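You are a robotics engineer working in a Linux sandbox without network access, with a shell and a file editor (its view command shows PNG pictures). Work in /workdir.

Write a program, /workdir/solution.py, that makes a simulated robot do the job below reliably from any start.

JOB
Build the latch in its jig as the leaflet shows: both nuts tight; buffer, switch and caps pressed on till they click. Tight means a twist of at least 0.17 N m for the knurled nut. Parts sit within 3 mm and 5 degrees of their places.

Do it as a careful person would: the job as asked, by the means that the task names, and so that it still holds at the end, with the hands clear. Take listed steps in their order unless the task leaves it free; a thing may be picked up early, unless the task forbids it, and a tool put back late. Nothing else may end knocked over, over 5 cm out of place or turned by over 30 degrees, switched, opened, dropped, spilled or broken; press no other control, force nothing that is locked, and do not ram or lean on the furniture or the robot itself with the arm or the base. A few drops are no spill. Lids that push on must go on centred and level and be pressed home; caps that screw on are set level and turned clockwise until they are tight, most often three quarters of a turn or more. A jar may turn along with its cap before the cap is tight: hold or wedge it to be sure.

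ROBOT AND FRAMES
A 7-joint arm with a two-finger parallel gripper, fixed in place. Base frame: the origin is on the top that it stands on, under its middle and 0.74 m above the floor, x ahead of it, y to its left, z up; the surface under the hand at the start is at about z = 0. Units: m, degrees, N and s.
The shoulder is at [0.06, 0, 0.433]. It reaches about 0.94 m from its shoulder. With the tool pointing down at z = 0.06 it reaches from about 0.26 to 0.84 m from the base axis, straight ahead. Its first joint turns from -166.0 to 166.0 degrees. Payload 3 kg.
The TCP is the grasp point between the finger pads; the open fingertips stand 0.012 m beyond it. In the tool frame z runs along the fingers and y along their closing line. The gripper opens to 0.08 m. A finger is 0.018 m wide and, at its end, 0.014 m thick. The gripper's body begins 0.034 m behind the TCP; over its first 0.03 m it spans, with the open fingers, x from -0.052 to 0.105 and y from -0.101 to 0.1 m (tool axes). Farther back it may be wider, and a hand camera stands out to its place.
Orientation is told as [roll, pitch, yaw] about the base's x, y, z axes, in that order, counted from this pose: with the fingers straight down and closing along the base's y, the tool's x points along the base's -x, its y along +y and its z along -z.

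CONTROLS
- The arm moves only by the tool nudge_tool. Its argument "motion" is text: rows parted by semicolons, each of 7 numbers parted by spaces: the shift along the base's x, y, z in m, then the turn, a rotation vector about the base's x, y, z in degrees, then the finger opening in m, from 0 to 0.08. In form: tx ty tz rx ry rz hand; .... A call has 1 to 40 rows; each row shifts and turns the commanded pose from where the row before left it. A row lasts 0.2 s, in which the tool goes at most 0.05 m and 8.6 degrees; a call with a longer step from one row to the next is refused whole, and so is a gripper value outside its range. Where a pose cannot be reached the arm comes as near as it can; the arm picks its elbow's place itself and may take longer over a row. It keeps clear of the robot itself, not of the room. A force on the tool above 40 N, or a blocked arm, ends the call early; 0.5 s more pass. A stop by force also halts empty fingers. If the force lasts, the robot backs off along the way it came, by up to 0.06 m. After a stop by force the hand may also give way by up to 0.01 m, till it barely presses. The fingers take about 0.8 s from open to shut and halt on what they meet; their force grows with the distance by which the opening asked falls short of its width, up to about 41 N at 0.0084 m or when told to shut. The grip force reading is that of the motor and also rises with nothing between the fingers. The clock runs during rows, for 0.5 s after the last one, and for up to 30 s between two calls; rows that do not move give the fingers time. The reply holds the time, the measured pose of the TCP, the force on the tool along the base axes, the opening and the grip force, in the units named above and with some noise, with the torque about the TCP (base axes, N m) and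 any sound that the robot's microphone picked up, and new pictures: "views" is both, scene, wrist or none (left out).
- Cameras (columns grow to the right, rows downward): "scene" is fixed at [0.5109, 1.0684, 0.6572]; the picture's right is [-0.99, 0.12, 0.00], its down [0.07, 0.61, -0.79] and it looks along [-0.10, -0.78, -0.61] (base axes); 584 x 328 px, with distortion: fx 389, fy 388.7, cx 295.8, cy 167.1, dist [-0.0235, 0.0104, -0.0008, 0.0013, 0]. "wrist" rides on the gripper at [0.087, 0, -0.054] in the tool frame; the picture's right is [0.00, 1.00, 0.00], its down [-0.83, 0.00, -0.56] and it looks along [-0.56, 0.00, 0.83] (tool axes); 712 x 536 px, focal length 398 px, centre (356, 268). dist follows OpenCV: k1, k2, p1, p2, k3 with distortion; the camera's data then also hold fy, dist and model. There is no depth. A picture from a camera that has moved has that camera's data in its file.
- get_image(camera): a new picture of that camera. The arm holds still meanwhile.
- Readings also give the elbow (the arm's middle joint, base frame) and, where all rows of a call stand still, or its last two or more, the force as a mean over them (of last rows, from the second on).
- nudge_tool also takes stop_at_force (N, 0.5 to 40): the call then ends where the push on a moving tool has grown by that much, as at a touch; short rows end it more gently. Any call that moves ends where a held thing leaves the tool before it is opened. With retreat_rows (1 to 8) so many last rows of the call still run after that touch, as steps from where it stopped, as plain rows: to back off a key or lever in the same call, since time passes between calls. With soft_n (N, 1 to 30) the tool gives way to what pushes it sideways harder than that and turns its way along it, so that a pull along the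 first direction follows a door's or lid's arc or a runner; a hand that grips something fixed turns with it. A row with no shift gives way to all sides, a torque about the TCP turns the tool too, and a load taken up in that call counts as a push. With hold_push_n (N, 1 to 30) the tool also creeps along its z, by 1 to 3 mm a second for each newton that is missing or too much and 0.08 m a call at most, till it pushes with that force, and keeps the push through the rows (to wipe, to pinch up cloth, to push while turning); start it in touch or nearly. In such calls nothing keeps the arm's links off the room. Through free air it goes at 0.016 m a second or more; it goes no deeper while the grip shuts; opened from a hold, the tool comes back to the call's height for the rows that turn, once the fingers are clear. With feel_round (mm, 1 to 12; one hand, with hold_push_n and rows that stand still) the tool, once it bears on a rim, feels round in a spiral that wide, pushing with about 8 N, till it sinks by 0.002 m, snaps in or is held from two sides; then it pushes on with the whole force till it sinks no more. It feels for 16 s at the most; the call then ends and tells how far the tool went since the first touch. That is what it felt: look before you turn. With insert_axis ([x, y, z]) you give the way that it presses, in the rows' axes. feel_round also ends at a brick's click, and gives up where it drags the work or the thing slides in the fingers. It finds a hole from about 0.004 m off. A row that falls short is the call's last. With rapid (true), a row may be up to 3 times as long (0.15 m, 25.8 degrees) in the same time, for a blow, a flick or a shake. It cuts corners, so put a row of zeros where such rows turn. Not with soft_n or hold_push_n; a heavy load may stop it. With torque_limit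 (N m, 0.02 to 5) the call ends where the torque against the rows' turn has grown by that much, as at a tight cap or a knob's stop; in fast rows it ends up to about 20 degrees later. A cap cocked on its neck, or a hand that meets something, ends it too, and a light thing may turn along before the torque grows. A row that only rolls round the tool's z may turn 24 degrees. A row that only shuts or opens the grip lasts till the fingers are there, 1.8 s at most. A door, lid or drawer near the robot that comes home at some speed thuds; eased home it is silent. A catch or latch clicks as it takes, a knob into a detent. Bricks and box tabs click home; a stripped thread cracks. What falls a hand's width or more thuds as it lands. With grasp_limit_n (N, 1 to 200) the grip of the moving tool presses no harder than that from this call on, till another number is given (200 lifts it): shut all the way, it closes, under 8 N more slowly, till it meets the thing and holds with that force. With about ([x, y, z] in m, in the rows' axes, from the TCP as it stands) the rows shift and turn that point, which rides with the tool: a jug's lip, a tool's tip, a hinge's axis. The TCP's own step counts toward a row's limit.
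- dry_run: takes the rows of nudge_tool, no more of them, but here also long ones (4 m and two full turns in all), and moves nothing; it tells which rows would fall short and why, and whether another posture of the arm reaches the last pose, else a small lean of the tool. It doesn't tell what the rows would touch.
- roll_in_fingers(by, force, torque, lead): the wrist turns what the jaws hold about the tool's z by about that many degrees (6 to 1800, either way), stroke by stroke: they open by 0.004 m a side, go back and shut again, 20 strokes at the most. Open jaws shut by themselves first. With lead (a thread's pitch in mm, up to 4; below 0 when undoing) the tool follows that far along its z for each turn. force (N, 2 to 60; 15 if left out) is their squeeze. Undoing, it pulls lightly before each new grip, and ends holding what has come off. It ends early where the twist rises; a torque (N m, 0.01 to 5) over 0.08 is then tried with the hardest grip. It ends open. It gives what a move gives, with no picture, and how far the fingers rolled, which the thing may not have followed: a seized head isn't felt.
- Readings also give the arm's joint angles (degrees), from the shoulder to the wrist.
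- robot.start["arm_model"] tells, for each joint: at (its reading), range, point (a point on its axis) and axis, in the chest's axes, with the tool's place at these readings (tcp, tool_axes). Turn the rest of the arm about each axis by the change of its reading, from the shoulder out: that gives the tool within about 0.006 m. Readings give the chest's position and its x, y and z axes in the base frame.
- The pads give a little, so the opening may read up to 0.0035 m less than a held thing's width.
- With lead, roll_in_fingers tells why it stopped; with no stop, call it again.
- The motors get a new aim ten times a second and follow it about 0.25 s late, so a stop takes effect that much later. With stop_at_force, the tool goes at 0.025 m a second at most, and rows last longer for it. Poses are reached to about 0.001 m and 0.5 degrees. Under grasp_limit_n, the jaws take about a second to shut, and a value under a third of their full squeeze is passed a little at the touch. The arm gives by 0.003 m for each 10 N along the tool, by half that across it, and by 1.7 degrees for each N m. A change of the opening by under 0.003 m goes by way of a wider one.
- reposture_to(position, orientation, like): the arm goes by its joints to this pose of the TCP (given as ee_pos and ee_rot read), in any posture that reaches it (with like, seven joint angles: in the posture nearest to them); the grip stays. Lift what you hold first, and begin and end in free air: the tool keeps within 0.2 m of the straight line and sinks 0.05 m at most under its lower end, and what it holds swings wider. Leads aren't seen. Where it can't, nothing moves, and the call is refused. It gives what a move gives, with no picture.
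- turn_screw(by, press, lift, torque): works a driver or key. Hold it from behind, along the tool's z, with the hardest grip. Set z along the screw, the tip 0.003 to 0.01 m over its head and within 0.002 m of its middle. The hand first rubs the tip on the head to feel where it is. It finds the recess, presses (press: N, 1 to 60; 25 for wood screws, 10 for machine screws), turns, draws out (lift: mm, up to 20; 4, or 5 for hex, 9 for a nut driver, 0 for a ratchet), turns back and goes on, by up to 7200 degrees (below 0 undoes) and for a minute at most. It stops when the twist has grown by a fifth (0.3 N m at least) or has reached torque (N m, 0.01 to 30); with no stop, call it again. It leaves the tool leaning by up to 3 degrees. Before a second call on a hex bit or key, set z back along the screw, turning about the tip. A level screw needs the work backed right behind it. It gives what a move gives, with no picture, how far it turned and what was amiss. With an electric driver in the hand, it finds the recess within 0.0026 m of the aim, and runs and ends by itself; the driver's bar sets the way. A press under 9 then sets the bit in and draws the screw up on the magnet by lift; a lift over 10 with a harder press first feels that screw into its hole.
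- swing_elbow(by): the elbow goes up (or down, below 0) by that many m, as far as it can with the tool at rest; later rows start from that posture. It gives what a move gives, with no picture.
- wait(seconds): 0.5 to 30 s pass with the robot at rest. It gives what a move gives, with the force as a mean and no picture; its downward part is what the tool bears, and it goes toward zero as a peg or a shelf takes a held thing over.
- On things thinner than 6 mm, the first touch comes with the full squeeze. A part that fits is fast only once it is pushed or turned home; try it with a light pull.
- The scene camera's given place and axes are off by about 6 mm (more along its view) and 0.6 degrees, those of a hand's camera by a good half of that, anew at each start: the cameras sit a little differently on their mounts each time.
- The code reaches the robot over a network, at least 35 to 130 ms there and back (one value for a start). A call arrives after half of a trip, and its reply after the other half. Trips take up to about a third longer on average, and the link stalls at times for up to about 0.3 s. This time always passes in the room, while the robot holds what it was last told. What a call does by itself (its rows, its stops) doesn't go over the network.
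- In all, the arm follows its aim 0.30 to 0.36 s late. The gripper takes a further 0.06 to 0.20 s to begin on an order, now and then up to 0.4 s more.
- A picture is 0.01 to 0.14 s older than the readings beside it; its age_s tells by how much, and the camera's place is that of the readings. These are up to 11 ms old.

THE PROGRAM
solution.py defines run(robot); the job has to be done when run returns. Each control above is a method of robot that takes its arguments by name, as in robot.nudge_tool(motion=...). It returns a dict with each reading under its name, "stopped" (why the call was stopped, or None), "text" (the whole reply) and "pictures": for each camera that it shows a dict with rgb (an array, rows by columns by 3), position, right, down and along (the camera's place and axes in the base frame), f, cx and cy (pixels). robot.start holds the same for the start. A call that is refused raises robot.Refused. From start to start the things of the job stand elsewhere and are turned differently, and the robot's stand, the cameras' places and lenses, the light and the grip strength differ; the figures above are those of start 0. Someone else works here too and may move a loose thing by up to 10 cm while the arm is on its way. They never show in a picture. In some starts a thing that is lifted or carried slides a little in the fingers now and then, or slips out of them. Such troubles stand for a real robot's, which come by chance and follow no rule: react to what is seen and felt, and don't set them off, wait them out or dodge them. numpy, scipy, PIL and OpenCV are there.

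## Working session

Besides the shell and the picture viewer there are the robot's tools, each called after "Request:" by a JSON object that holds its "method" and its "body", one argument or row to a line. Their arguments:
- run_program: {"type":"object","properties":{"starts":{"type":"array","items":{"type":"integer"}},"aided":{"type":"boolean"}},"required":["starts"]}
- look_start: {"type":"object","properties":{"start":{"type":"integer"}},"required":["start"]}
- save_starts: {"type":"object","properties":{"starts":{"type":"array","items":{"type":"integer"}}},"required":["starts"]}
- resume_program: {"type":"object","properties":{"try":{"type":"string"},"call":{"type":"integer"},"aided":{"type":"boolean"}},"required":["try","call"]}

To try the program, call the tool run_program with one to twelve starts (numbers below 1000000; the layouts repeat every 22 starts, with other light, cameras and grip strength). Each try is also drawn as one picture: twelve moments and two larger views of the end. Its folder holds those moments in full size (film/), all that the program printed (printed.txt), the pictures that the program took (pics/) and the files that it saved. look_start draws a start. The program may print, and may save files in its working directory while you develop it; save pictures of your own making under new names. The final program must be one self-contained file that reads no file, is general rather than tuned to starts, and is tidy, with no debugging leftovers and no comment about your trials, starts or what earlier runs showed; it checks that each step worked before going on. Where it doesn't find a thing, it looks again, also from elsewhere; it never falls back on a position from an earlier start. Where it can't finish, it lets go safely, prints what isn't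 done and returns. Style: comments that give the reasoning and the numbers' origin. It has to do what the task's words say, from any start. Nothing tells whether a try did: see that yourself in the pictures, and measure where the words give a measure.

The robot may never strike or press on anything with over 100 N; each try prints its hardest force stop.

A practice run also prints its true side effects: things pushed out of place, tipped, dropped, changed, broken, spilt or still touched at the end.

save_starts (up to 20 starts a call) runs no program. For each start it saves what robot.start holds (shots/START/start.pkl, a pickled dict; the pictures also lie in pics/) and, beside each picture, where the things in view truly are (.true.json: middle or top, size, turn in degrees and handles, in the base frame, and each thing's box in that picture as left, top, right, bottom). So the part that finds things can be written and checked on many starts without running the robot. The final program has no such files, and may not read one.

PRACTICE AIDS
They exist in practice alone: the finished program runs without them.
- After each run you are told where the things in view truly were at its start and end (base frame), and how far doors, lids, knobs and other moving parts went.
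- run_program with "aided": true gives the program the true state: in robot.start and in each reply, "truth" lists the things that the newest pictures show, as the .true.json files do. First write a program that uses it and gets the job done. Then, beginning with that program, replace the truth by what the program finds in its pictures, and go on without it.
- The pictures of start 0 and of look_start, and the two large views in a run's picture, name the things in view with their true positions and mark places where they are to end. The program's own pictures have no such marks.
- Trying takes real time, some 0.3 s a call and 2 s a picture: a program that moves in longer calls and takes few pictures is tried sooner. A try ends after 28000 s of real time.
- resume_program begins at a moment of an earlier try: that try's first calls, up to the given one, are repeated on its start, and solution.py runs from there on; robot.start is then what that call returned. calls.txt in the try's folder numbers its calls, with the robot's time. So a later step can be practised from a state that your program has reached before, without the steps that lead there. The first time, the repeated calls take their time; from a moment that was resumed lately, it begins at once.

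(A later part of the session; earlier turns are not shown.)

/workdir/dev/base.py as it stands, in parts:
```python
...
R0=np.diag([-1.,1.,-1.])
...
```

View /tmp/a.png

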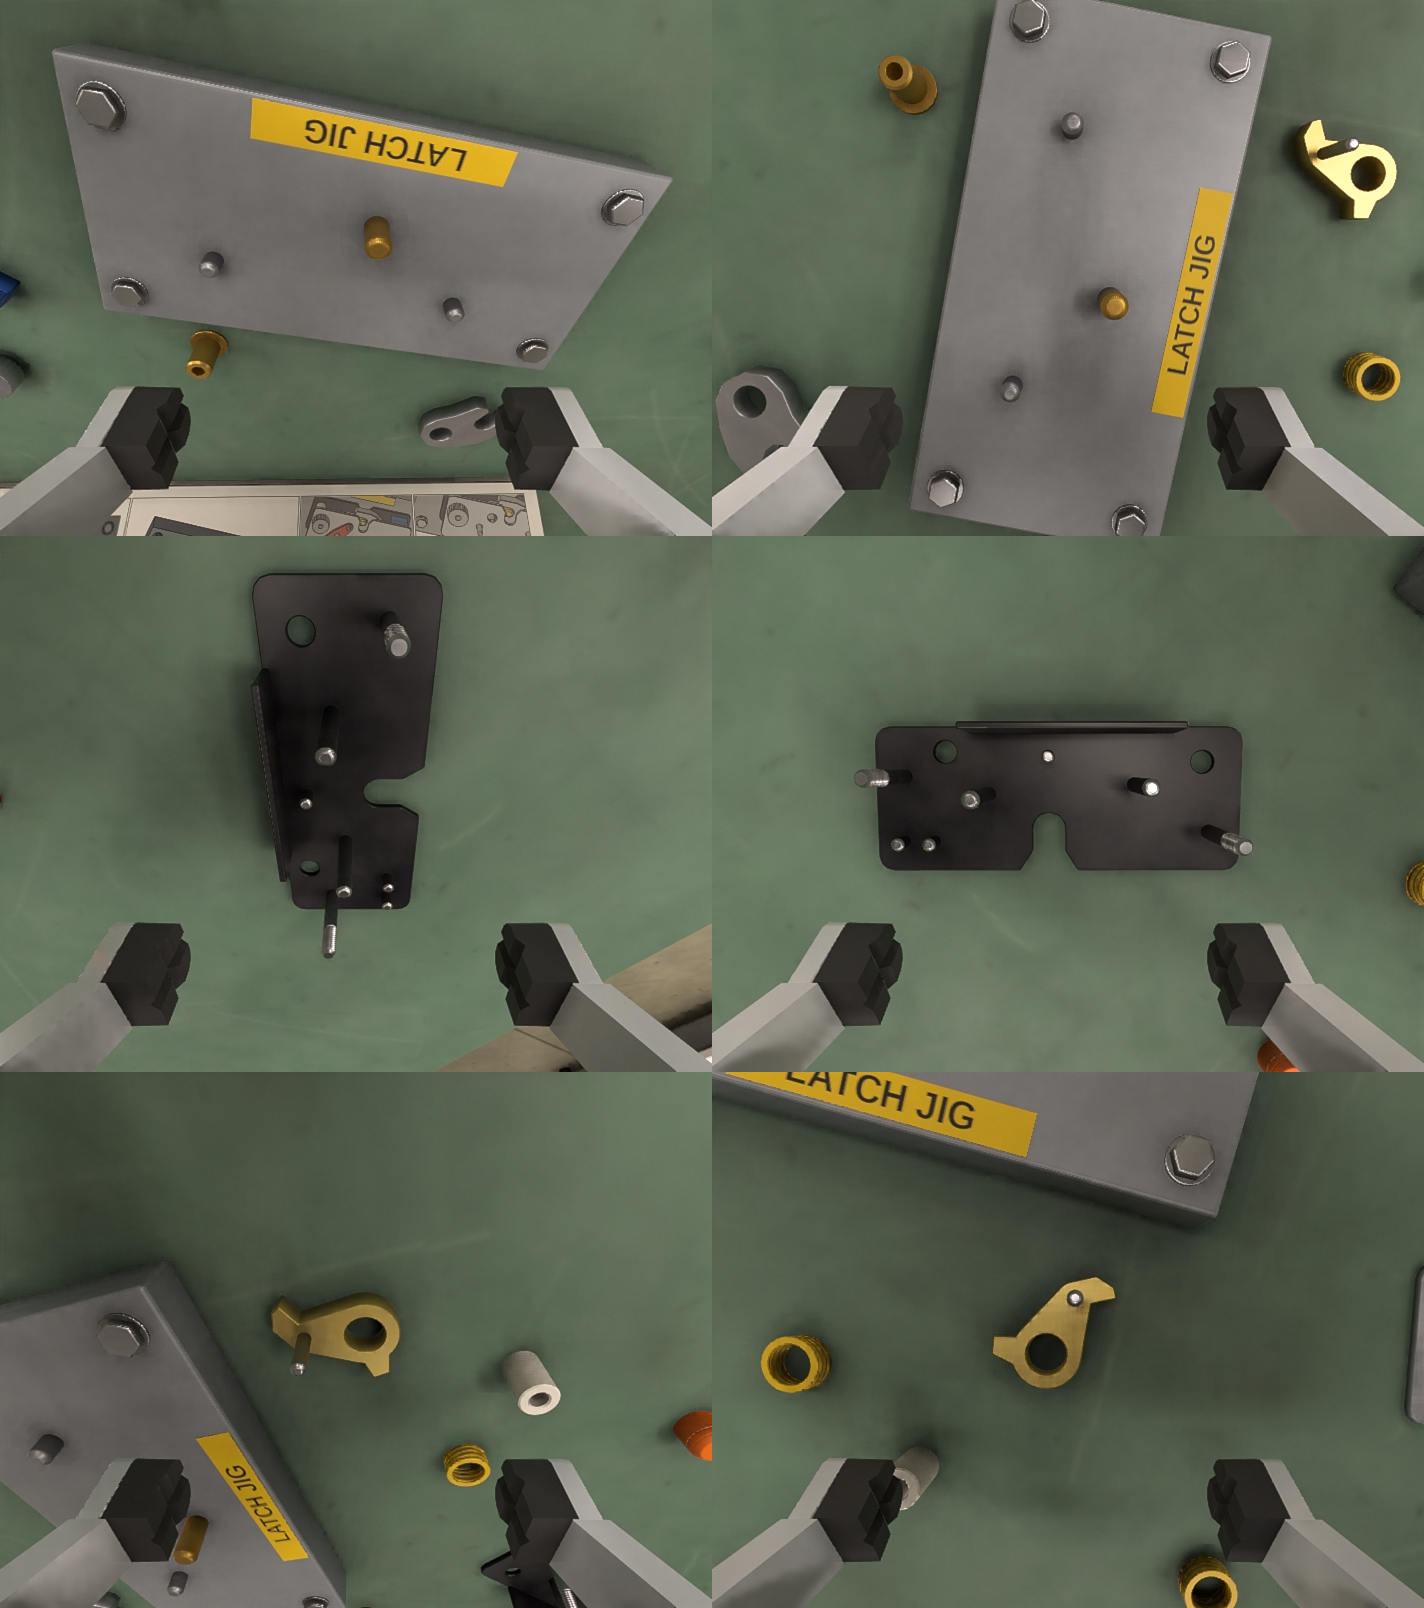

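```bash
cd /workdir; cat > dev/ba.py <<'EOF'
import sys; sys.path.insert(0,'/workdir/dev')
from base import *
from scipy.optimize import least_squares
def campose(p,x=np.zeros(6)):
    R=np.array([p['right'],p['down'],p['along']]).T
    U,_,V=np.linalg.svd(R);R=U@V
    return R@Rot.from_rotvec(x[3:6]).as_matrix(), np.array(p['position'])+R@x[:3]
def proj(p,X,x=np.zeros(7)):
    R,t=campose(p,x); c=(np.asarray(X)-t)@R
    return c[...,:2]/c[...,2:]*p['f']*(1+x[6])+[p['cx'],p['cy']]
def rect(p,c,yaw,z,half,res,x=np.zeros(7)):
    u=np.arange(-half[0],half[0]+1e-9,res);v=np.arange(half[1],-half[1]-1e-9,-res)
    U,V=np.meshgrid(u,v);a=np.radians(yaw)
    X=np.stack([c[0]+U*np.cos(a)-V*np.sin(a),c[1]+U*np.sin(a)+V*np.cos(a),U*0+z],-1)
    m=proj(p,X,x).astype(np.float32)
    return cv2.remap(p['rgb'],m[...,0],m[...,1],cv2.INTER_CUBIC),X,m
if __name__=='__main__':
    L=pickle.load(open('/workdir/runs/005_start0/views0.pkl','rb'))
    V=[l['pic'] for l in L[:8]]
    c=[0.485,0.288];z=0.015
    ims=[rect(p,c,46,z,(0.12,0.07),0.0003) for p in V]
    sift=cv2.SIFT_create(contrastThreshold=0.02)
    g=[cv2.cvtColor(i[0],cv2.COLOR_RGB2GRAY) for i in ims]
    cv2.imwrite('/tmp/a.png',np.vstack([np.hstack([ims[2*k][0],ims[2*k+1][0]]) for k in range(4)])[...,::-1])
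EOF
python3 dev/ba.py
```

```text
(no output)
```

View /tmp/a.png

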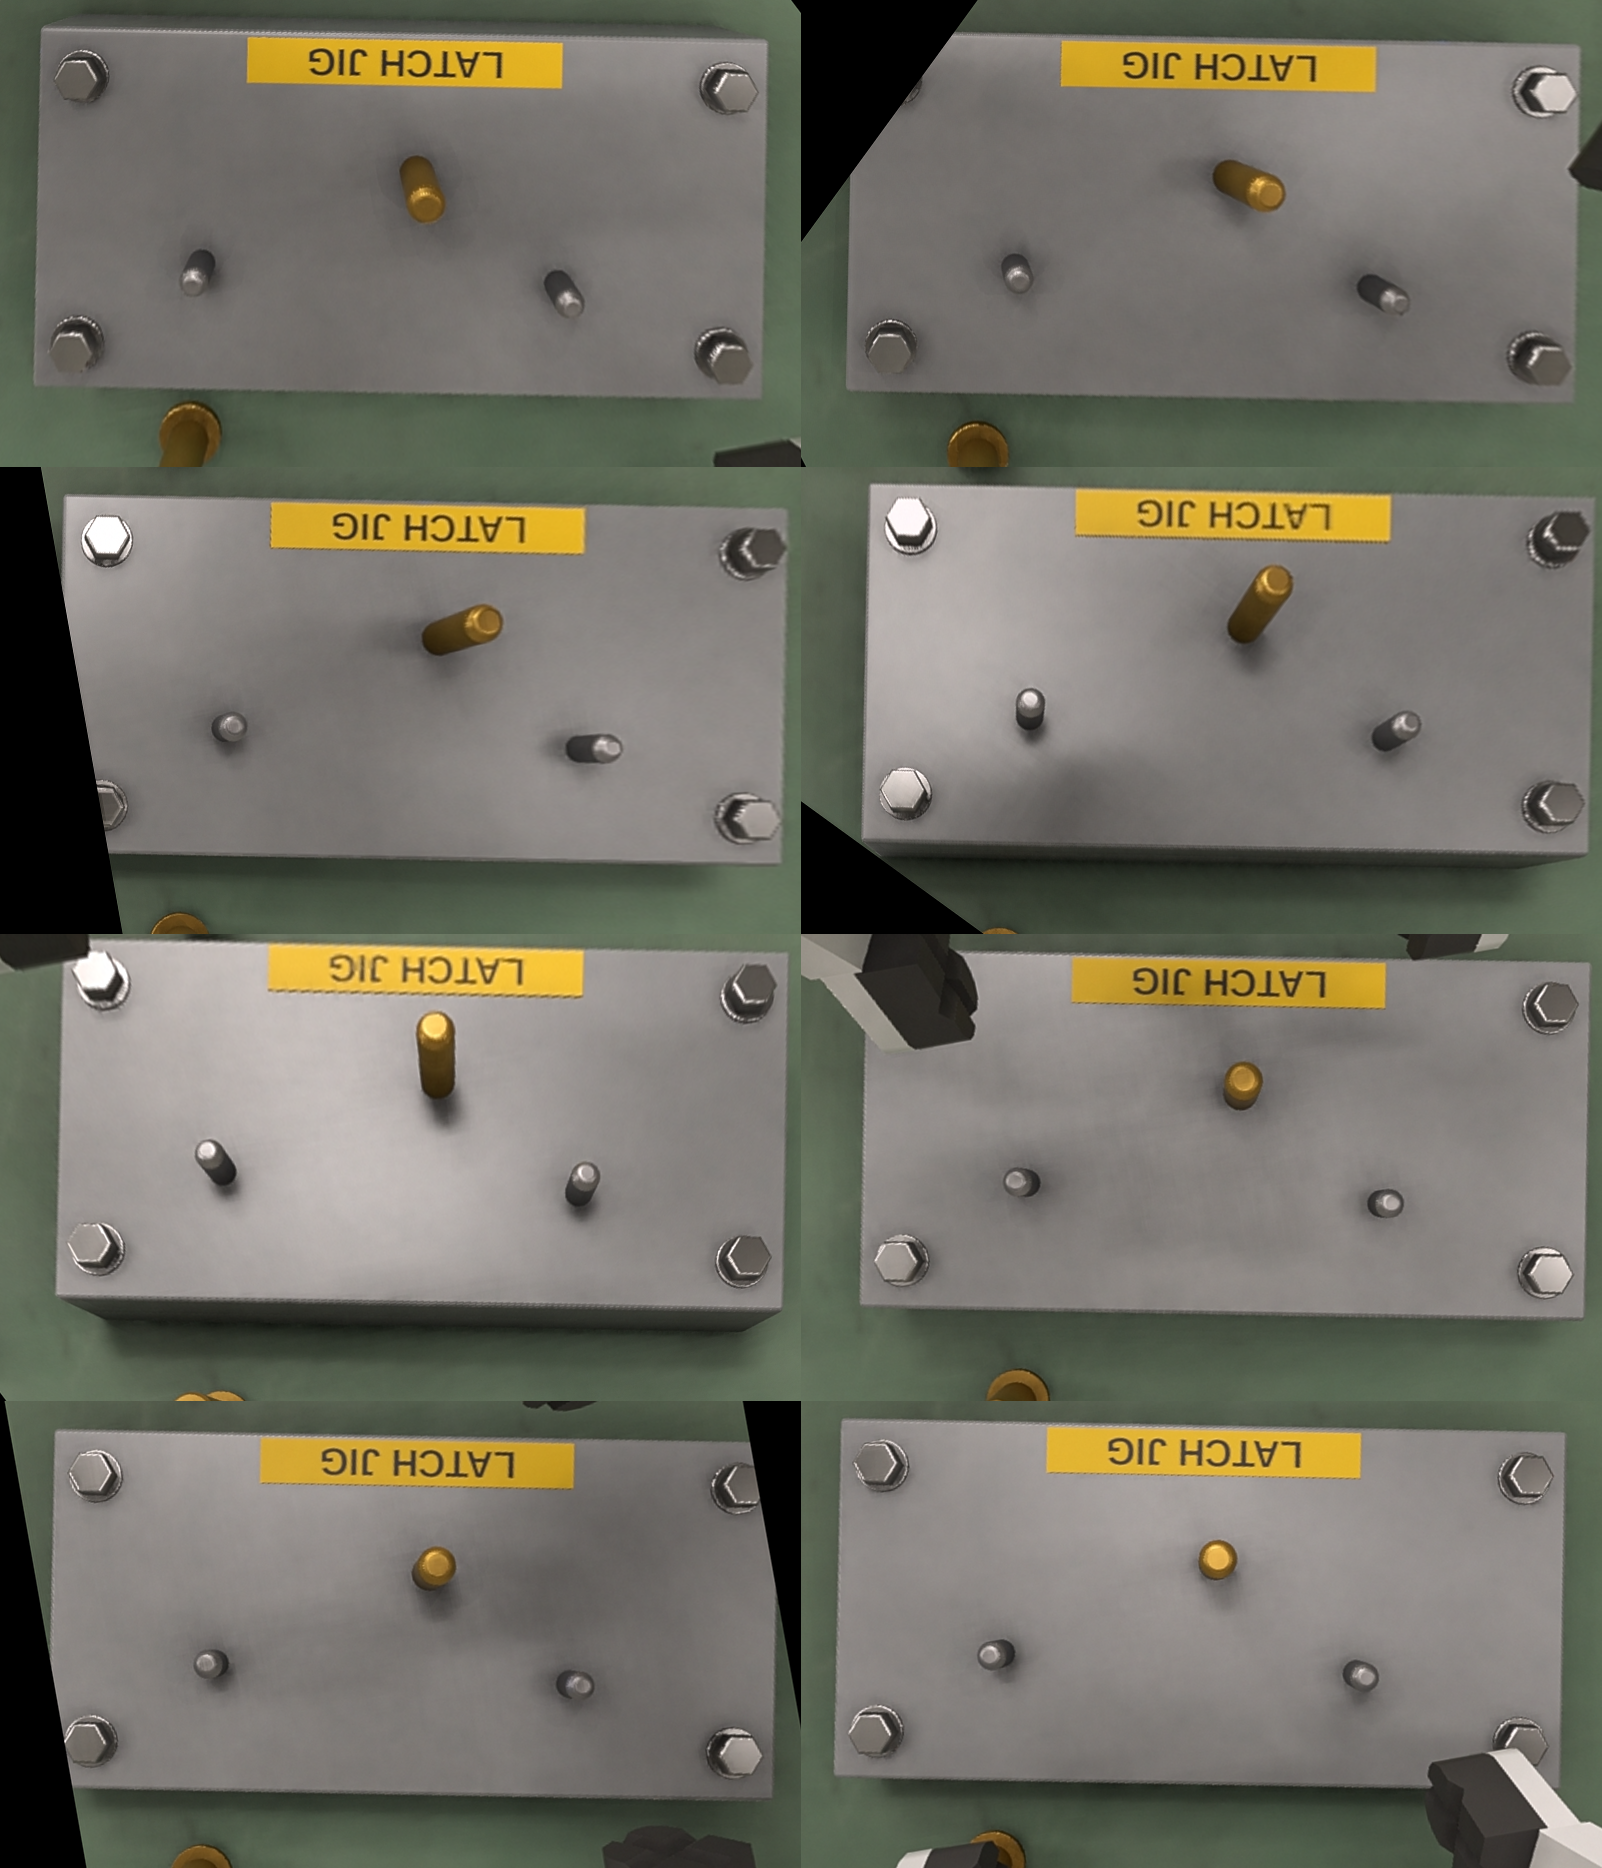

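```bash
cd /workdir; cat > dev/meas.py <<'EOF'
import sys; sys.path.insert(0,'/workdir/dev')
from ba import *
def sample(img,xy):
    return cv2.remap(img,xy[...,0].astype(np.float32),xy[...,1].astype(np.float32),cv2.INTER_LINEAR,borderMode=cv2.BORDER_REPLICATE)
def poly_edges(P,z,n=12,trim=0.08):
    """fixed-topology samples of a closed polygon"""
    P=np.asarray(P,float);Q=np.roll(P,-1,0);s=np.linspace(trim,1-trim,n)[None,:,None]
    X=(P[:,None]*(1-s)+Q[:,None]*s).reshape(-1,2);T=np.repeat(Q-P,n,0);T/=np.linalg.norm(T,axis=1)[:,None]
    return np.c_[X,np.full(len(X),z)],np.c_[T,np.zeros(len(T))]
def circ(x,y,r,z,n=32):
    a=np.arange(n)*2*np.pi/n
    return np.c_[x+r*np.cos(a),y+r*np.sin(a),np.full(n,z)],np.c_[-np.sin(a),np.cos(a),0*a]
def search(img,uv,nr,R):
    s=np.arange(-R-1,R+1.01,0.5)
    pr=sample(img,uv[:,None]+nr[:,None]*s[None,:,None])
    g=np.linalg.norm(pr[:,2:]-pr[:,:-2],axis=2);s=s[1:-1]
    k=np.argmax((g*np.exp(-0.5*(s/R)**2))[:,1:-1],1)+1;i=np.arange(len(k))
    a,b,c=g[i,k-1],g[i,k],g[i,k+1]
    d=s[k]+0.5*np.clip(0.5*(a-c)/np.minimum(a-2*b+c,-1e-6),-1,1)
    return d,b
def fit(views,fn,x0,Rs=(12,6,3,2,2),thr=8,cal=None,verbose=True):
    """fn(x,view index,cam position)->(X,T,keep) world mm; cal(x)->7 vector"""
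    x=np.array(x0,float)
    imgs=[cv2.GaussianBlur(v['rgb'].astype(np.float32),(0,0),0.7) for v in views]
    for R in Rs:
        C=[]
        for k,v in enumerate(views):
            cp=campose(v,cal(x))[1]*1000
            X,T,keep=fn(x,k,cp);uv=proj(v,X/1000,cal(x));t=proj(v,(X+T*0.1)/1000,cal(x))-uv
            t/=np.linalg.norm(t,axis=1)[:,None]+1e-12;nr=np.c_[t[:,1],-t[:,0]]
            d,g=search(imgs[k],uv,nr,R)
            fing=(uv[:,1]>380)&((uv[:,0]<195)|(uv[:,0]>490))
            ok=keep&(g>thr)&(uv[:,0]>4)&(uv[:,0]<707)&(uv[:,1]>4)&(uv[:,1]<531)&~fing
            C.append((ok,(uv+nr*d[:,None])[ok],nr[ok],cp))
        def res(x,split=False):
            r=[((proj(v,fn(x,k,C[k][3])[0][C[k][0]]/1000,cal(x))-C[k][1])*C[k][2]).sum(1) for k,v in enumerate(views)]
            return r if split else np.concatenate(r+[(x-x0)*1e-2])
        s=least_squares(res,x,loss='cauchy',f_scale=max(0.3,R/6),x_scale='jac');x=s.x
    r=res(x,True)
    if verbose: print('n',[len(a) for a in r],'med',np.round([np.median(np.abs(a)) if len(a) else 0 for a in r],2))
    return x
def place(X,T,p):
    R=Rot.from_euler('z',p[2],degrees=True).as_matrix();return X@R.T+[p[0],p[1],0],T@R.T
if __name__=='__main__':
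    np.set_printoptions(precision=3,suppress=True,linewidth=150)
    L=pickle.load(open('/workdir/runs/005_start0/views0.pkl','rb'))
    V=[l['pic'] for l in L[:8]]
    for freef in (0,1):
        def fn(x,k,cp):
            a,b,h,l0,l1,m0,m1,lh=x[3:11]
            X,T=poly_edges([(l0,m0),(l1,m0),(l1,m1),(l0,m1)],lh,25)
            X2,T2=poly_edges([(-a,-b),(a,-b),(a,b),(-a,b)],h,30)
            X,T=place(np.r_[X,X2],np.r_[T,T2],x[:3])
            # only silhouette edges of the block
            n=np.c_[T[:,1],-T[:,0],0*T[:,0]];keep=((cp-X)*n).sum(1)<0;keep[:100]=True
            return X,T,keep
        cal=lambda x:np.r_[x[11:14]/1000,np.radians(x[14:17]),x[17]*freef/100]
        x=fit(V,fn,[489,287,225,108,53,15,-47,47,-52,-38,15,0,0,0,0,0,0,0],Rs=(20,14,8,6,3,2,2),cal=cal)
        print(x)
        if not freef: np.save('/workdir/dev/cal0.npy',cal(x))
    M=[];
    for l in L:
        R=Rot.from_euler('xyz',l['ee_rot'],degrees=True).as_matrix()@R0;Rc,t=campose(l['pic'])
        M.append(np.r_[R.T@(t-l['ee_pos'])*1000,np.degrees(np.arctan2(*(R.T@Rc[:,2])[[0,2]])),(R.T@Rc[:,0])*57.3])
    print(np.mean(M,0),np.std(M,0))
EOF
python3 dev/meas.py
```

```text
n [190, 172, 177, 175, 178, 199, 178, 196] med [0.16 0.12 0.25 0.19 0.35 0.17 0.32 0.09]
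[485.683 291.596 224.842 105.826  45.118  19.908 -45.84   45.224 -44.791 -44.791  20.847   3.602   0.448  -0.698  -0.028   0.017   0.095   0.   ]
n [190, 172, 177, 175, 178, 199, 179, 196] med [0.29 0.2  0.25 0.19 0.25 0.27 0.37 0.18]
[485.691 291.589 224.795 105.678  45.051  19.973 -45.792  45.268 -44.755 -44.756  20.91    3.637   0.352  -0.496  -0.069   0.004   0.13   -0.021]
[ 86.638   0.019 -54.105 -34.199  -0.002  57.3    -0.004] [0.184 0.15  0.18  0.046 0.03  0.    0.054]
```

```bash
cd /workdir; sed -i 's/\[489,287,225,108,53,15,-47,47,-52,-38,15,0,0,0,0,0,0,0\],Rs=(20,14,8,6,3,2,2)/[482,295.5,224.8,105.8,51,20,-45.5,45.5,-50,-37,20,3.6,0.4,-0.6,0,0,0,0],Rs=(8,6,3,2,2)/' dev/meas.py; python3 dev/meas.py
```

```text
n [177, 186, 185, 186, 188, 192, 181, 199] med [0.24 0.26 0.42 0.16 0.19 0.16 0.31 0.14]
[480.658 296.654 224.855 105.598  52.2    19.827 -45.671  45.142 -47.668 -37.54   20.896   3.555   0.406  -0.296  -0.051   0.022   0.081   0.   ]
n [177, 186, 183, 186, 188, 192, 181, 199] med [0.24 0.26 0.41 0.18 0.21 0.17 0.31 0.15]
[480.656 296.662 224.865 105.692  52.24   19.876 -45.727  45.184 -47.716 -37.581  20.929   3.557   0.47   -0.269  -0.034   0.024   0.074  -0.141]
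[ 86.638   0.019 -54.105 -34.199  -0.002  57.3    -0.004] [0.184 0.15  0.18  0.046 0.03  0.    0.054]
```

```bash
cd /workdir; sed -i 's/\[482,295.5,224.8,105.8,51,20,-45.5,45.5,-50,-37,20,3.6,0.4,-0.6,0,0,0,0\],Rs=(8,6,3,2,2)/[480.6,296.6,224.8,105.6,52,20,-45.5,45.5,-51,-37.5,20,3.6,0.4,-0.3,0,0,0,0],Rs=(4,3,2,2,2)/' dev/meas.py; python3 dev/meas.py; cat >> dev/ba.py <<'EOF'
def grid(im,half,res,step=0.01):
    im=im.copy();h,w=im.shape[:2];o=im.copy()
    for u in np.arange(-np.floor(half[0]/step)*step,half[0],step):
        c=int(round((u+half[0])/res));cv2.line(o,(c,0),(c,h),(0,255,255),1);cv2.putText(im,'%d'%round(u*1000),(c+2,12),0,0.4,(255,255,0))
    for v in np.arange(-np.floor(half[1]/step)*step,half[1],step):
        r=int(round((half[1]-v)/res));cv2.line(o,(0,r),(w,r),(0,255,255),1);cv2.putText(im,'%d'%round(v*1000),(2,r-2),0,0.4,(255,255,0))
    return cv2.addWeighted(im,0.75,o,0.25,0)
EOF
python3 -c "
import sys; sys.path.insert(0,'dev')
from ba import *
L=pickle.load(open('runs/005_start0/views0.pkl','rb'));x=np.load('dev/cal0.npy')
half=(0.08,0.035);res=0.000125
a=np.mean([rect(L[i]['pic'],[0.457,0.548],-99,0.003,half,res,x)[0] for i in range(8,15)],0)
a=(255*(a/255)**0.6).astype(np.uint8)
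b=np.mean([rect(L[i]['pic'],[0.259,0.149],-121,0.003,half,res,x)[0] for i in range(20,25)],0).astype(np.uint8)
cv2.imwrite('/tmp/a.png',np.vstack([grid(a,half,res),grid(b,half,res)])[...,::-1])
"
```

```text
n [190, 198, 194, 188, 188, 204, 192, 211] med [0.25 0.23 0.44 0.15 0.21 0.19 0.21 0.14]
[480.656 296.66  224.849 105.636  52.222  19.767 -45.681  45.144 -50.624 -37.538  20.873   3.546   0.493  -0.296  -0.019   0.026   0.092   0.   ]
n [190, 198, 194, 188, 188, 204, 192, 211] med [0.19 0.2  0.43 0.15 0.2  0.21 0.22 0.14]
[480.662 296.649 224.843 105.546  52.166  19.81  -45.653  45.116 -50.591 -37.519  20.889   3.559   0.537   0.087  -0.002   0.021   0.098  -0.188]
[ 86.638   0.019 -54.105 -34.199  -0.002  57.3    -0.004] [0.184 0.15  0.18  0.046 0.03  0.    0.054]
```

View /tmp/a.png

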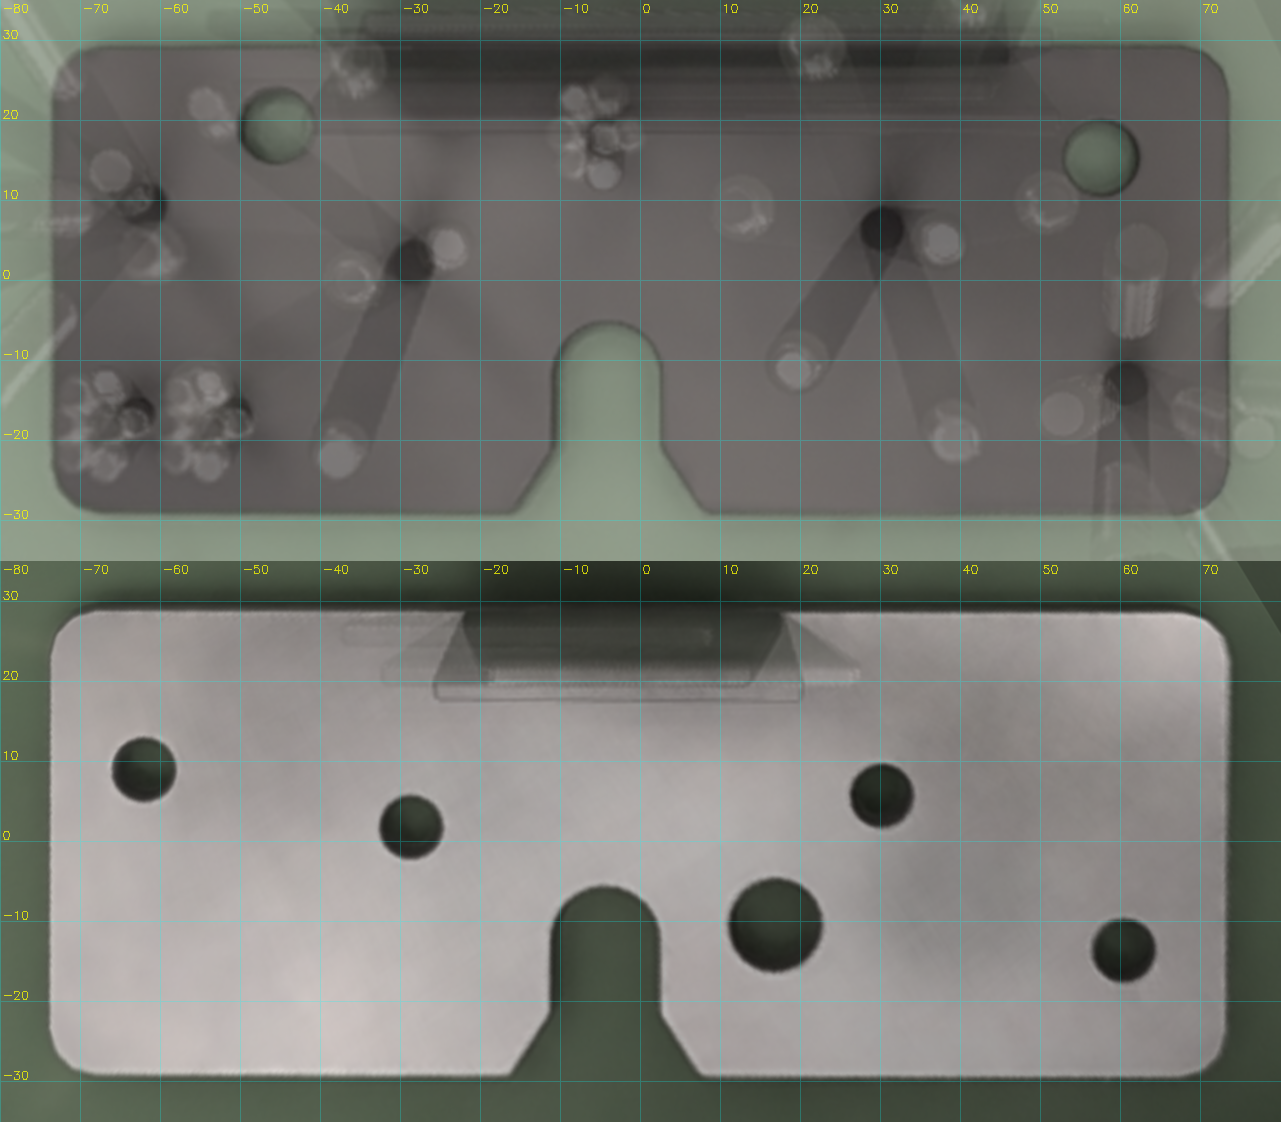

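```bash
cd /workdir; python3 -c "
import sys; sys.path.insert(0,'dev')
from ba import *
L=pickle.load(open('runs/005_start0/views0.pkl','rb'));x=np.load('dev/cal0.npy')
half=(0.035,0.035);res=0.0001
def av(ids,c,yaw,z): 
    a=np.mean([rect(L[i]['pic'],c,yaw,z,half,res,x)[0] for i in ids],0)
    return grid((255*(a/255)**0.8).astype(np.uint8),half,res,0.005)
cv2.imwrite('/tmp/a.png',np.vstack([np.hstack([av(range(35,39),[0.63,0.275],109,0.009),av(range(15,20),[0.362,0.32],72,0.007)]),np.hstack([av(range(27,30),[0.263,-0.15],120,0.003),av(range(30,35),[0.405,0.137],-166,0.016)])])[...,::-1])
def crop(i,c,z,s=70):
    u=proj(L[i]['pic'],[*c,z],x); return cv2.resize(cv2.getRectSubPix(L[i]['pic']['rgb'],(2*s,2*s),tuple(map(float,u))),(280,280),interpolation=cv2.INTER_CUBIC)
def best(c,z,n=5):
    o=[]
    for i,l in enumerate(L):
        u=proj(l['pic'],[*c,z],x);R,t=campose(l['pic'],x);d=np.array([*c,z])-t
        if 30<u[0]<680 and 30<u[1]<380 and d@R[:,2]>0: o.append((np.linalg.norm(d),i))
    return [i for d,i in sorted(o)[:n]]
T=json.load(open('shots/0/pics/000_scene.true.json'))['things']
for t in T: print(t['name'],best(t['centre'][:2],t['centre'][2],8))
"
```

```text
back plate [13, 10, 11, 9, 12, 8, 14]
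forked claw [35, 37, 38, 36, 2]
pawl [19, 16, 15, 18, 17, 2, 6, 3]
flanged bush []
coil spring [15, 19, 18, 6, 2]
spacer sleeve [15, 16, 18]
flanged bush [2, 4, 34, 32, 5, 6, 1, 0]
coil spring [17]
spacer sleeve []
cover plate [23, 20, 22, 24, 25, 21, 26]
release lever [29, 27, 28, 26]
rubber buffer []
sensor switch [31, 30, 32, 33, 34]
knurled nut [32, 33, 31, 34, 30]
push cap []
knurled nut [26]
```

View /tmp/a.png

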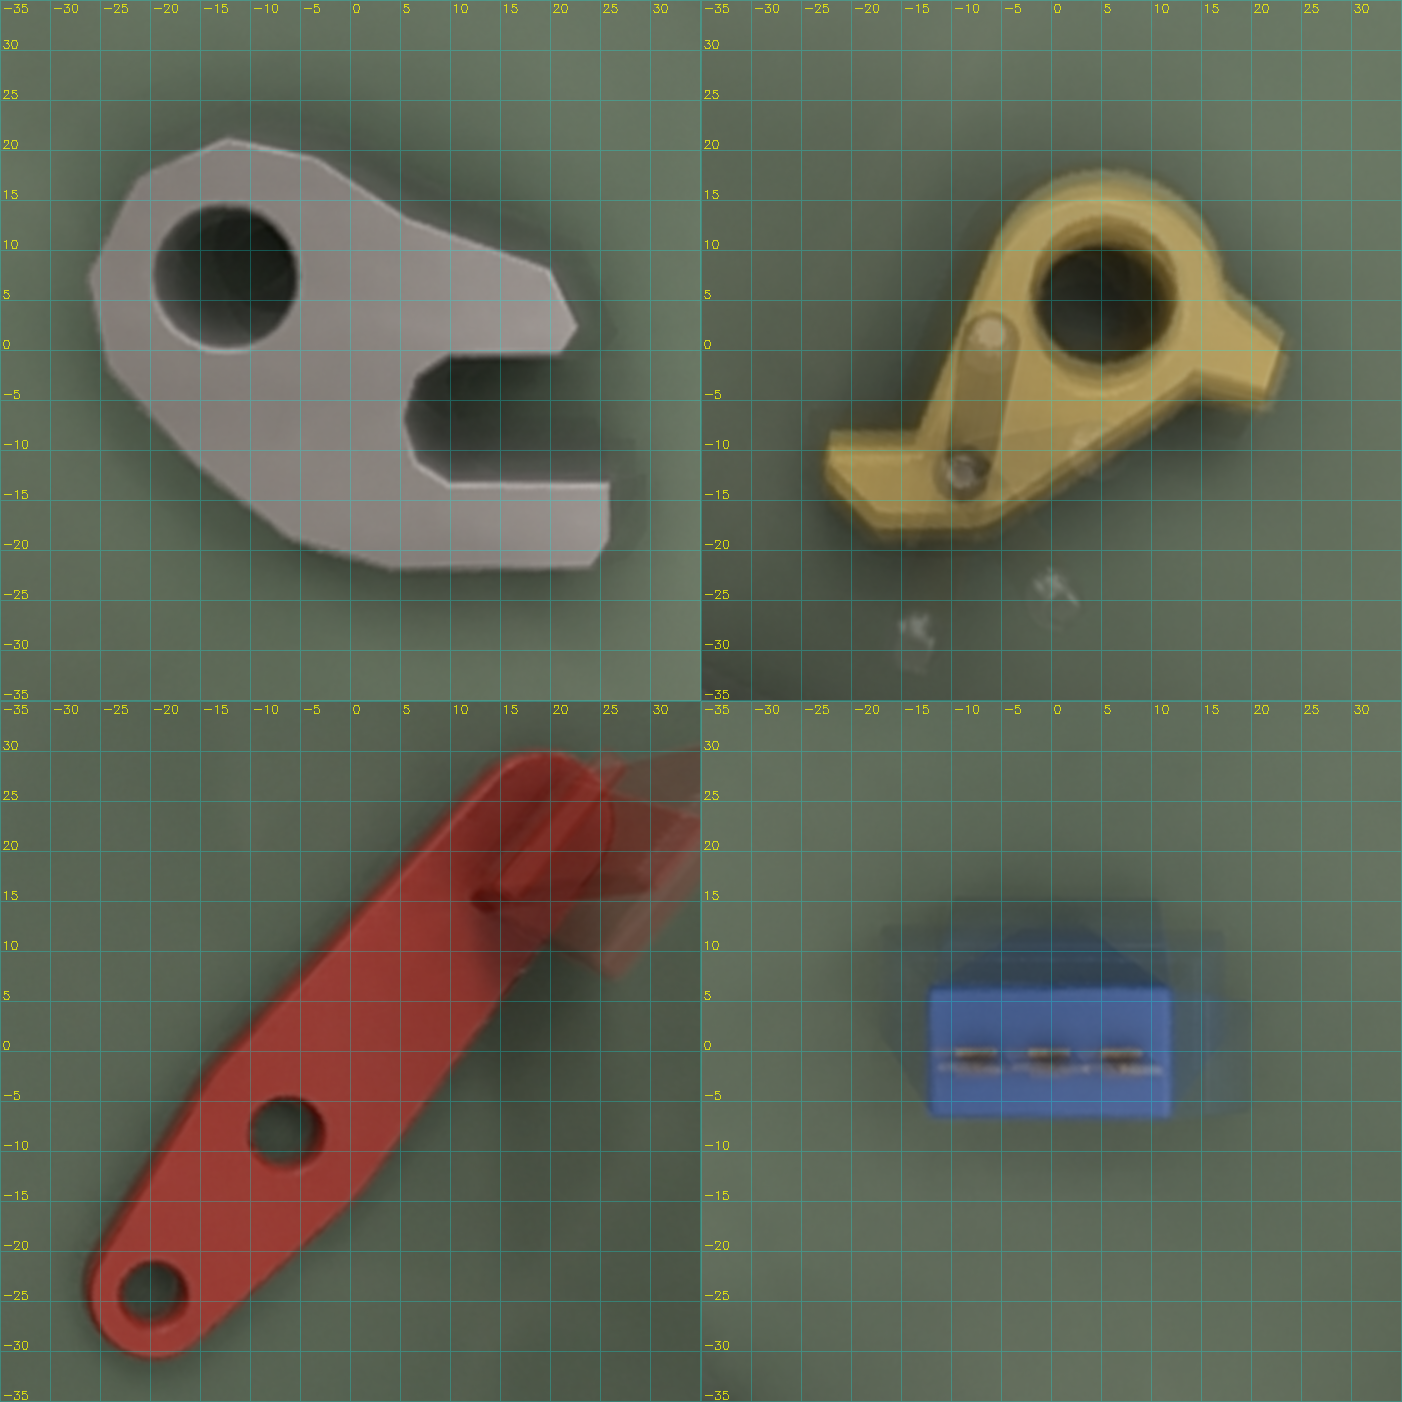

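```bash
mkdir -p /workdir/src; cd /workdir; cat > src/a_geom.py <<'EOF'
import math

import cv2
import numpy as np
from scipy.spatial.transform import Rotation

# Lengths are millimetres and angles degrees throughout; only the calls to the robot use metres.
# A pose is a 4 x 4 matrix.


def pose(x=0.0, y=0.0, z=0.0, yaw=0.0):
    c, s = math.cos(math.radians(yaw)), math.sin(math.radians(yaw))
    return np.array([[c, -s, 0, x], [s, c, 0, y], [0, 0, 1, z], [0, 0, 0, 1.0]])


def screw(shift=(0, 0, 0), turn=(0, 0, 0)):
    """The pose with this origin and this rotation vector."""
    T = np.eye(4)
    T[:3, :3] = cv2.Rodrigues(np.radians(np.asarray(turn, float)))[0]
    T[:3, 3] = shift
    return T


def inv(T):
    U = np.eye(4)
    U[:3, :3] = T[:3, :3].T
    U[:3, 3] = -T[:3, :3].T @ T[:3, 3]
    return U


def apply(T, points):
    return np.asarray(points, float) @ T[:3, :3].T + T[:3, 3]


def shifted(T, x=0.0, y=0.0, z=0.0):
    return pose(x, y, z) @ T


def turn_between(A, B):
    """Rotation vector, in the outer frame's axes, that turns pose A into pose B."""
    return Rotation.from_matrix(B[:3, :3] @ A[:3, :3].T).as_rotvec(degrees=True)


def yaw_of(T):
    return math.degrees(math.atan2(T[1, 0] - T[0, 1], T[0, 0] + T[1, 1]))


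def lean_of(T):
    return math.degrees(math.acos(np.clip(T[2, 2], -1, 1)))


def wrap(angle, period=360.0):
    return (angle + period / 2) % period - period / 2


def unit(v):
    v = np.asarray(v, float)
    return v / (np.linalg.norm(v, axis=-1, keepdims=True) + 1e-12)


def heading(angle):
    return np.array([math.cos(math.radians(angle)), math.sin(math.radians(angle)), 0.0])


def arc(x, y, r, start, end, n):
    a = np.radians(np.linspace(start, end, n))
    return list(zip(x + r * np.cos(a), y + r * np.sin(a)))


def hole(x, y, r):
    return arc(x, y, r, 360, 15, 24)


def rectangle(x0, y0, x1, y1):
    return [(x0, y0), (x1, y0), (x1, y1), (x0, y1)]
EOF
cat > src/b_shape.py <<'EOF'
# ---------------------------------------------------------------------------------------------
# Shapes
# ---------------------------------------------------------------------------------------------

def edge_rows(points, tangent, normal_a, normal_b):
    """Edge samples: place, direction and the normals of the two faces that meet there."""
    return np.hstack([np.broadcast_to(np.asarray(v, float), points.shape)
                      for v in (points, tangent, normal_a, normal_b)])


class Prism:
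    """An outline (counter-clockwise) with holes (clockwise), drawn up from z0 to z1."""

    def __init__(self, z0, z1, *loops):
        self.z0, self.z1 = z0, z1
        self.loops = [np.array(loop, float) for loop in loops]

    def edges(self, step):
        rows = []
        for loop in self.loops:
            sides = np.roll(loop, -1, 0) - loop
            along = np.c_[unit(sides), np.zeros(len(loop))]
            out = np.cross(along, (0, 0, 1))
            for i, (corner, side) in enumerate(zip(loop, sides)):
                n = max(1, round(np.linalg.norm(side) / step))
                xy = corner + side * (np.arange(n)[:, None] + 0.5) / n
                rows.append(edge_rows(np.c_[xy, np.full(n, self.z1)], along[i], (0, 0, 1), out[i]))
                rows.append(edge_rows(np.c_[xy, np.full(n, self.z0)], along[i], (0, 0, -1), out[i]))
                z = np.arange(self.z0 + step, self.z1 - step / 2, step)
                if len(z) and along[i - 1] @ out[i] > 0:
                    rows.append(edge_rows(np.c_[np.tile(corner, (len(z), 1)), z], (0, 0, 1), out[i - 1], out[i]))
        return np.vstack(rows)

    def faces(self):
        """Lists of loops that together cover the solid in any picture."""
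        tops = [np.c_[loop, np.full(len(loop), self.z1)] for loop in self.loops]
        faces = [tops]
        for top in tops:
            foot = top - (0, 0, self.z1 - self.z0)
            faces += [[quad] for quad in np.stack([top, np.roll(top, 1, 0), np.roll(foot, 1, 0), foot], 1)]
        return faces

    def height(self, x, y):
        inside = np.zeros(x.shape, bool)
        for loop in self.loops:
            for (ax, ay), (bx, by) in zip(loop, np.roll(loop, -1, 0)):
                if ay != by:
                    inside ^= ((ay > y) != (by > y)) & (x < ax + (y - ay) * (bx - ax) / (by - ay))
        return inside * self.z1


class Turned:
    """A profile of (radius, z), from the foot's rim upward and then inward, spun about a vertical axis."""

    def __init__(self, x, y, *profile):
        self.centre = np.array([x, y, 0.0])
        self.profile = np.array(profile, float)

    def ring(self, n, phase=0.0):
        a = (np.arange(n) + phase) * 2 * np.pi / n
        return np.c_[np.cos(a), np.sin(a), np.zeros(n)]

    def edges(self, step):
        up = np.array([0, 0, 1.0])
        runs = unit(np.diff(self.profile, axis=0))
        normals = [(0, -1)] + [(dz, -dr) for dr, dz in runs] + [(0, -1)]
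        rows = []
        for (r, z), a, b in zip(self.profile, normals, normals[1:]):
            if r > 0:
                out = self.ring(max(12, round(2 * np.pi * r / step)))
                rows.append(edge_rows(self.centre + r * out + z * up, np.cross(up, out),
                                      a[0] * out + a[1] * up, b[0] * out + b[1] * up))
        out, before, after = self.ring(36), self.ring(36, -0.5), self.ring(36, 0.5)
        for (r0, z0), (r1, z1), (dr, dz) in zip(self.profile, self.profile[1:], runs):
            n = int((z1 - z0) / step)
            for s in (np.arange(n) + 0.5) / max(n, 1):
                rows.append(edge_rows(self.centre + (r0 + s * (r1 - r0)) * out + (z0 + s * (z1 - z0)) * up,
                                      dr * out + dz * up, dz * before - dr * up, dz * after - dr * up))
        return np.vstack(rows)

    def faces(self):
        rings = [self.centre + r * self.ring(16) + (0, 0, z) for r, z in self.profile]
        return [[quad] for a, b in zip(rings, rings[1:])
                for quad in np.stack([a, np.roll(a, 1, 0), np.roll(b, 1, 0), b], 1)]

    def height(self, x, y):
        r = np.hypot(x - self.centre[0], y - self.centre[1])
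        top = np.zeros(r.shape)
        for (r0, z0), (r1, z1) in zip(self.profile, self.profile[1:]):
            if r1 < r0:
                top = np.maximum(top, ((r <= r0) & (r >= r1)) * (z0 + (r - r0) * (z1 - z0) / (r1 - r0)))
        return top


class Shape:
    """A rigid thing with its foot at z = 0: edges to fit, faces to draw, a height map to hide and hit things."""
    CELL = 0.25

    def __init__(self, *solids, step=1.0, marks=()):
        self.solids = solids
        rows = np.vstack([solid.edges(step) for solid in solids + tuple(marks)])
        self.points, self.tangent, self.normal_a, self.normal_b = np.hsplit(rows, 4)
        self.sharp = (self.normal_a * self.normal_b).sum(1) < 0.75
        self.low, self.high = self.points.min(0), self.points.max(0)
        self.middle = (self.low + self.high) / 2
        self.radius = np.linalg.norm((self.points - self.middle)[:, :2], axis=1).max()
        self.corner = self.low[:2] - 1
        x, y = np.meshgrid(*[np.arange(a, b + 1, self.CELL) for a, b in zip(self.corner, self.high)])
        self.top = np.max([solid.height(x, y) for solid in solids], axis=0).astype(np.float32)
        faces = [face for solid in solids for face in solid.faces()]
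        self.vertices = np.vstack([loop for face in faces for loop in face])
        ends = iter(np.cumsum([len(loop) for face in faces for loop in face]))
        self.faces = [[slice(end - len(loop), end) for loop, end in zip(face, ends)] for face in faces]

    def contains(self, points):
        ij = np.rint((points[..., :2] - self.corner) / self.CELL).astype(int)
        i = np.clip(ij[..., 0], 0, self.top.shape[1] - 1)
        j = np.clip(ij[..., 1], 0, self.top.shape[0] - 1)
        return (points[..., 2] > 0) & (points[..., 2] < self.top[j, i])

    def hides(self, points, eye):
        """Which of these points (own frame) the shape hides from the eye."""
        way = unit(eye - points)
        way[np.abs(way) < 1e-6] = 1e-6
        a, b = (self.low - points) / way, (self.high - points) / way
        enter, leave = np.maximum(np.minimum(a, b).max(1), 0), np.maximum(a, b).min(1)
        hidden = np.zeros(len(points), bool)
        k = np.flatnonzero(leave > enter)
        if len(k):
            t = enter[k, None] + (leave - enter)[k, None] * np.linspace(0, 1, 40)
            hidden[k] = self.contains(points[k, None] + way[k, None] * t[..., None]).any(1)
        return hidden

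    def seen_edges(self, eye):
        """Indices of the edge samples that show from the eye (own frame), and which are outlines."""
        sight = eye - self.points
        a, b = (self.normal_a * sight).sum(1) > 0, (self.normal_b * sight).sum(1) > 0
        k = np.flatnonzero((a != b) | (a & self.sharp))
        # Lift the samples off the surface so that the height map's cells do not hide them.
        lifted = self.points[k] + 0.45 * unit(self.normal_a[k] + self.normal_b[k]) + 0.3 * unit(sight[k])
        k = k[~self.hides(lifted, eye)]
        return k, (a != b)[k]
EOF
cat > dev/kin.py <<'EOF'
import sys,pickle
exec(open('/workdir/src/a_geom.py').read())
class Kin:
    def __init__(s,start):
        m=start['arm_model'];s.q0=np.array(m['at']);s.rng=np.array(m['range'])
        ch=np.array(start['chest position'])*1000
        s.pt=np.array(m['point'])*1000+ch;s.ax=unit(np.array(m['axis']))
        s.T0=np.eye(4);s.T0[:3,:3]=np.array(m['tool_axes']).T;s.T0[:3,3]=np.array(m['tcp'])*1000+ch
    def fk(s,q):
        T=np.eye(4);P=[];A=[]
        for p,a,d in zip(s.pt,s.ax,q-s.q0):
            P.append(apply(T,p));A.append(T[:3,:3]@a)
            S=screw(turn=a*d);S[:3,3]=p-S[:3,:3]@p;T=T@S
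        return T@s.T0,np.array(P),np.array(A)
    def ik(s,T,yawrel=None):
        az=math.degrees(math.atan2(T[1,3],T[0,3]-60))
        yaw=math.degrees(math.atan2(-T[0,1],T[1,1]))
        q=np.array([az,35,0,115,0,30,wrap(az-yaw+45)-45])
        for it in range(40):
            F,P,A=s.fk(q)
            e=np.r_[T[:3,3]-F[:3,3],np.radians(turn_between(F,T))*300]
            J=np.vstack([np.cross(A,F[:3,3]-P).T,A.T*300]);J[:,2]=0
            d=np.degrees(J.T@np.linalg.solve(J@J.T+100*np.eye(6),e))
            q=np.clip(q+d*min(1,20/np.abs(d).max()),s.rng[:,0]+2,s.rng[:,1]-2)
            if np.linalg.norm(e)<0.2:break
        return q,np.linalg.norm(e)
DOWN=np.diag([-1.,1,-1,1])
def tool(x,y,z,yaw,pitch=0): return pose(x,y,z,yaw)@screw(turn=(0,pitch,0))@DOWN
if __name__=='__main__':
    np.set_printoptions(precision=1,suppress=True,linewidth=150)
    k=Kin(pickle.load(open('/workdir/shots/0/start.pkl','rb')))
    print(k.fk(np.array([24.9, 32.6, 7.7, 131.8, -15.5, 15.9, 80.0]))[0][:3,3],k.fk(np.array([60.7, 76.3, -55.7, 93.6, 97.2, 78.7, 37.2]))[0][:3,3])
    for x,p in [(180,0),(180,20),(180,30),(180,45),(220,0),(220,20),(260,0),(300,0),(400,0),(500,0),(700,0),(800,0),(840,0),(860,0),(860,-10),(900,-10),(900,-20),(900,-30),(950,-35)]:
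        q,e=k.ik(tool(x,0,14,0,p));print(x,p,q,round(e,1),k.fk(q)[1][[3,5,6]][:,[0,2]].ravel())
EOF
python3 dev/kin.py
```

```text
[478.5 292.5 102.8] [642.5 240.   49.3]
180 0 [ -0.1  62.    0.  172.    0.  -31.   -0. ] 138.2 [377.5 508.6 115.6 216.  154.9  83.2]
180 20 [ -0.   47.    0.  172.    0.  -19.3  -0. ] 3.1 [347.2 588.1 169.8 237.8 216.4 107.4]
180 30 [ -0.   42.8   0.  168.3   0.1  -1.1  -0.1] 0.1 [335.1 608.5 207.3 237.2 230.  100.6]
180 45 [ -0.1  42.8   0.  159.7  -0.1  22.5   0.1] 0.0 [335.  608.8 264.2 222.6 250.7  84.7]
220 0 [ -0.   55.5   0.  172.    0.  -31.   -0. ] 103.4 [367.  543.8 139.6 223.6 193.5  96. ]
220 20 [ -0.   42.4   0.  168.4   0.  -10.8  -0. ] 0.0 [333.8 610.6 208.2 238.6 254.2 108. ]
260 0 [ -0.   50.5   0.  169.7   0.  -31.   -0. ] 60.1 [356.1 570.3 171.3 223.8 241.1 104.1]
300 0 [ -0.   46.6   0.  165.5   0.  -31.   -0. ] 7.1 [346.  590.2 212.1 221.  298.  112.4]
400 0 [ -0.   41.9   0.  153.2   0.  -15.1  -0. ] 0.0 [332.1 613.2 312.1 221.  400.  114. ]
500 0 [ -0.   43.3   0.  137.8   0.   -1.   -0. ] 0.1 [336.5 606.4 412.1 221.  500.  114. ]
700 0 [-0.  57.8  0.  96.5 -0.  25.7  0. ] 0.0 [371.3 531.2 612.1 221.  700.  114. ]
800 0 [-0.  74.1  0.  62.  -0.  43.9 -0. ] 0.1 [386.3 440.3 712.  221.  800.  114. ]
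840 0 [-0.  95.3  0.  21.4 -0.  63.  -0. ] 5.1 [366.8 321.4 746.7 222.1 835.  115.4]
860 0 [-0.  86.9  0.  35.  -0.  57.1 -0. ] 32.6 [379.9 367.8 749.5 235.3 839.3 129.9]
860 -10 [-0.  87.9  0.  38.3 -0.  43.9 -0. ] 0.1 [378.7 362.2 737.4 202.6 842.6 112.5]
900 -10 [-0.  87.2  0.  35.  -0.  45.7  0. ] 55.2 [379.5 366.2 748.5 231.7 856.9 145.5]
900 -20 [-0.  97.   0.  22.1 -0.  39.5 -0. ] 19.7 [363.4 312.5 738.9 197.7 859.8 130.1]
900 -30 [-0.  96.2  0.  31.2 -0.  22.6 -0. ] 0.2 [365.  316.7 720.3 149.3 849.9 100.6]
950 -35 [-0.  89.4  0.  35.  -0.  15.4 -0. ] 148.4 [376.6 353.6 740.  204.6 876.2 179.5]
```

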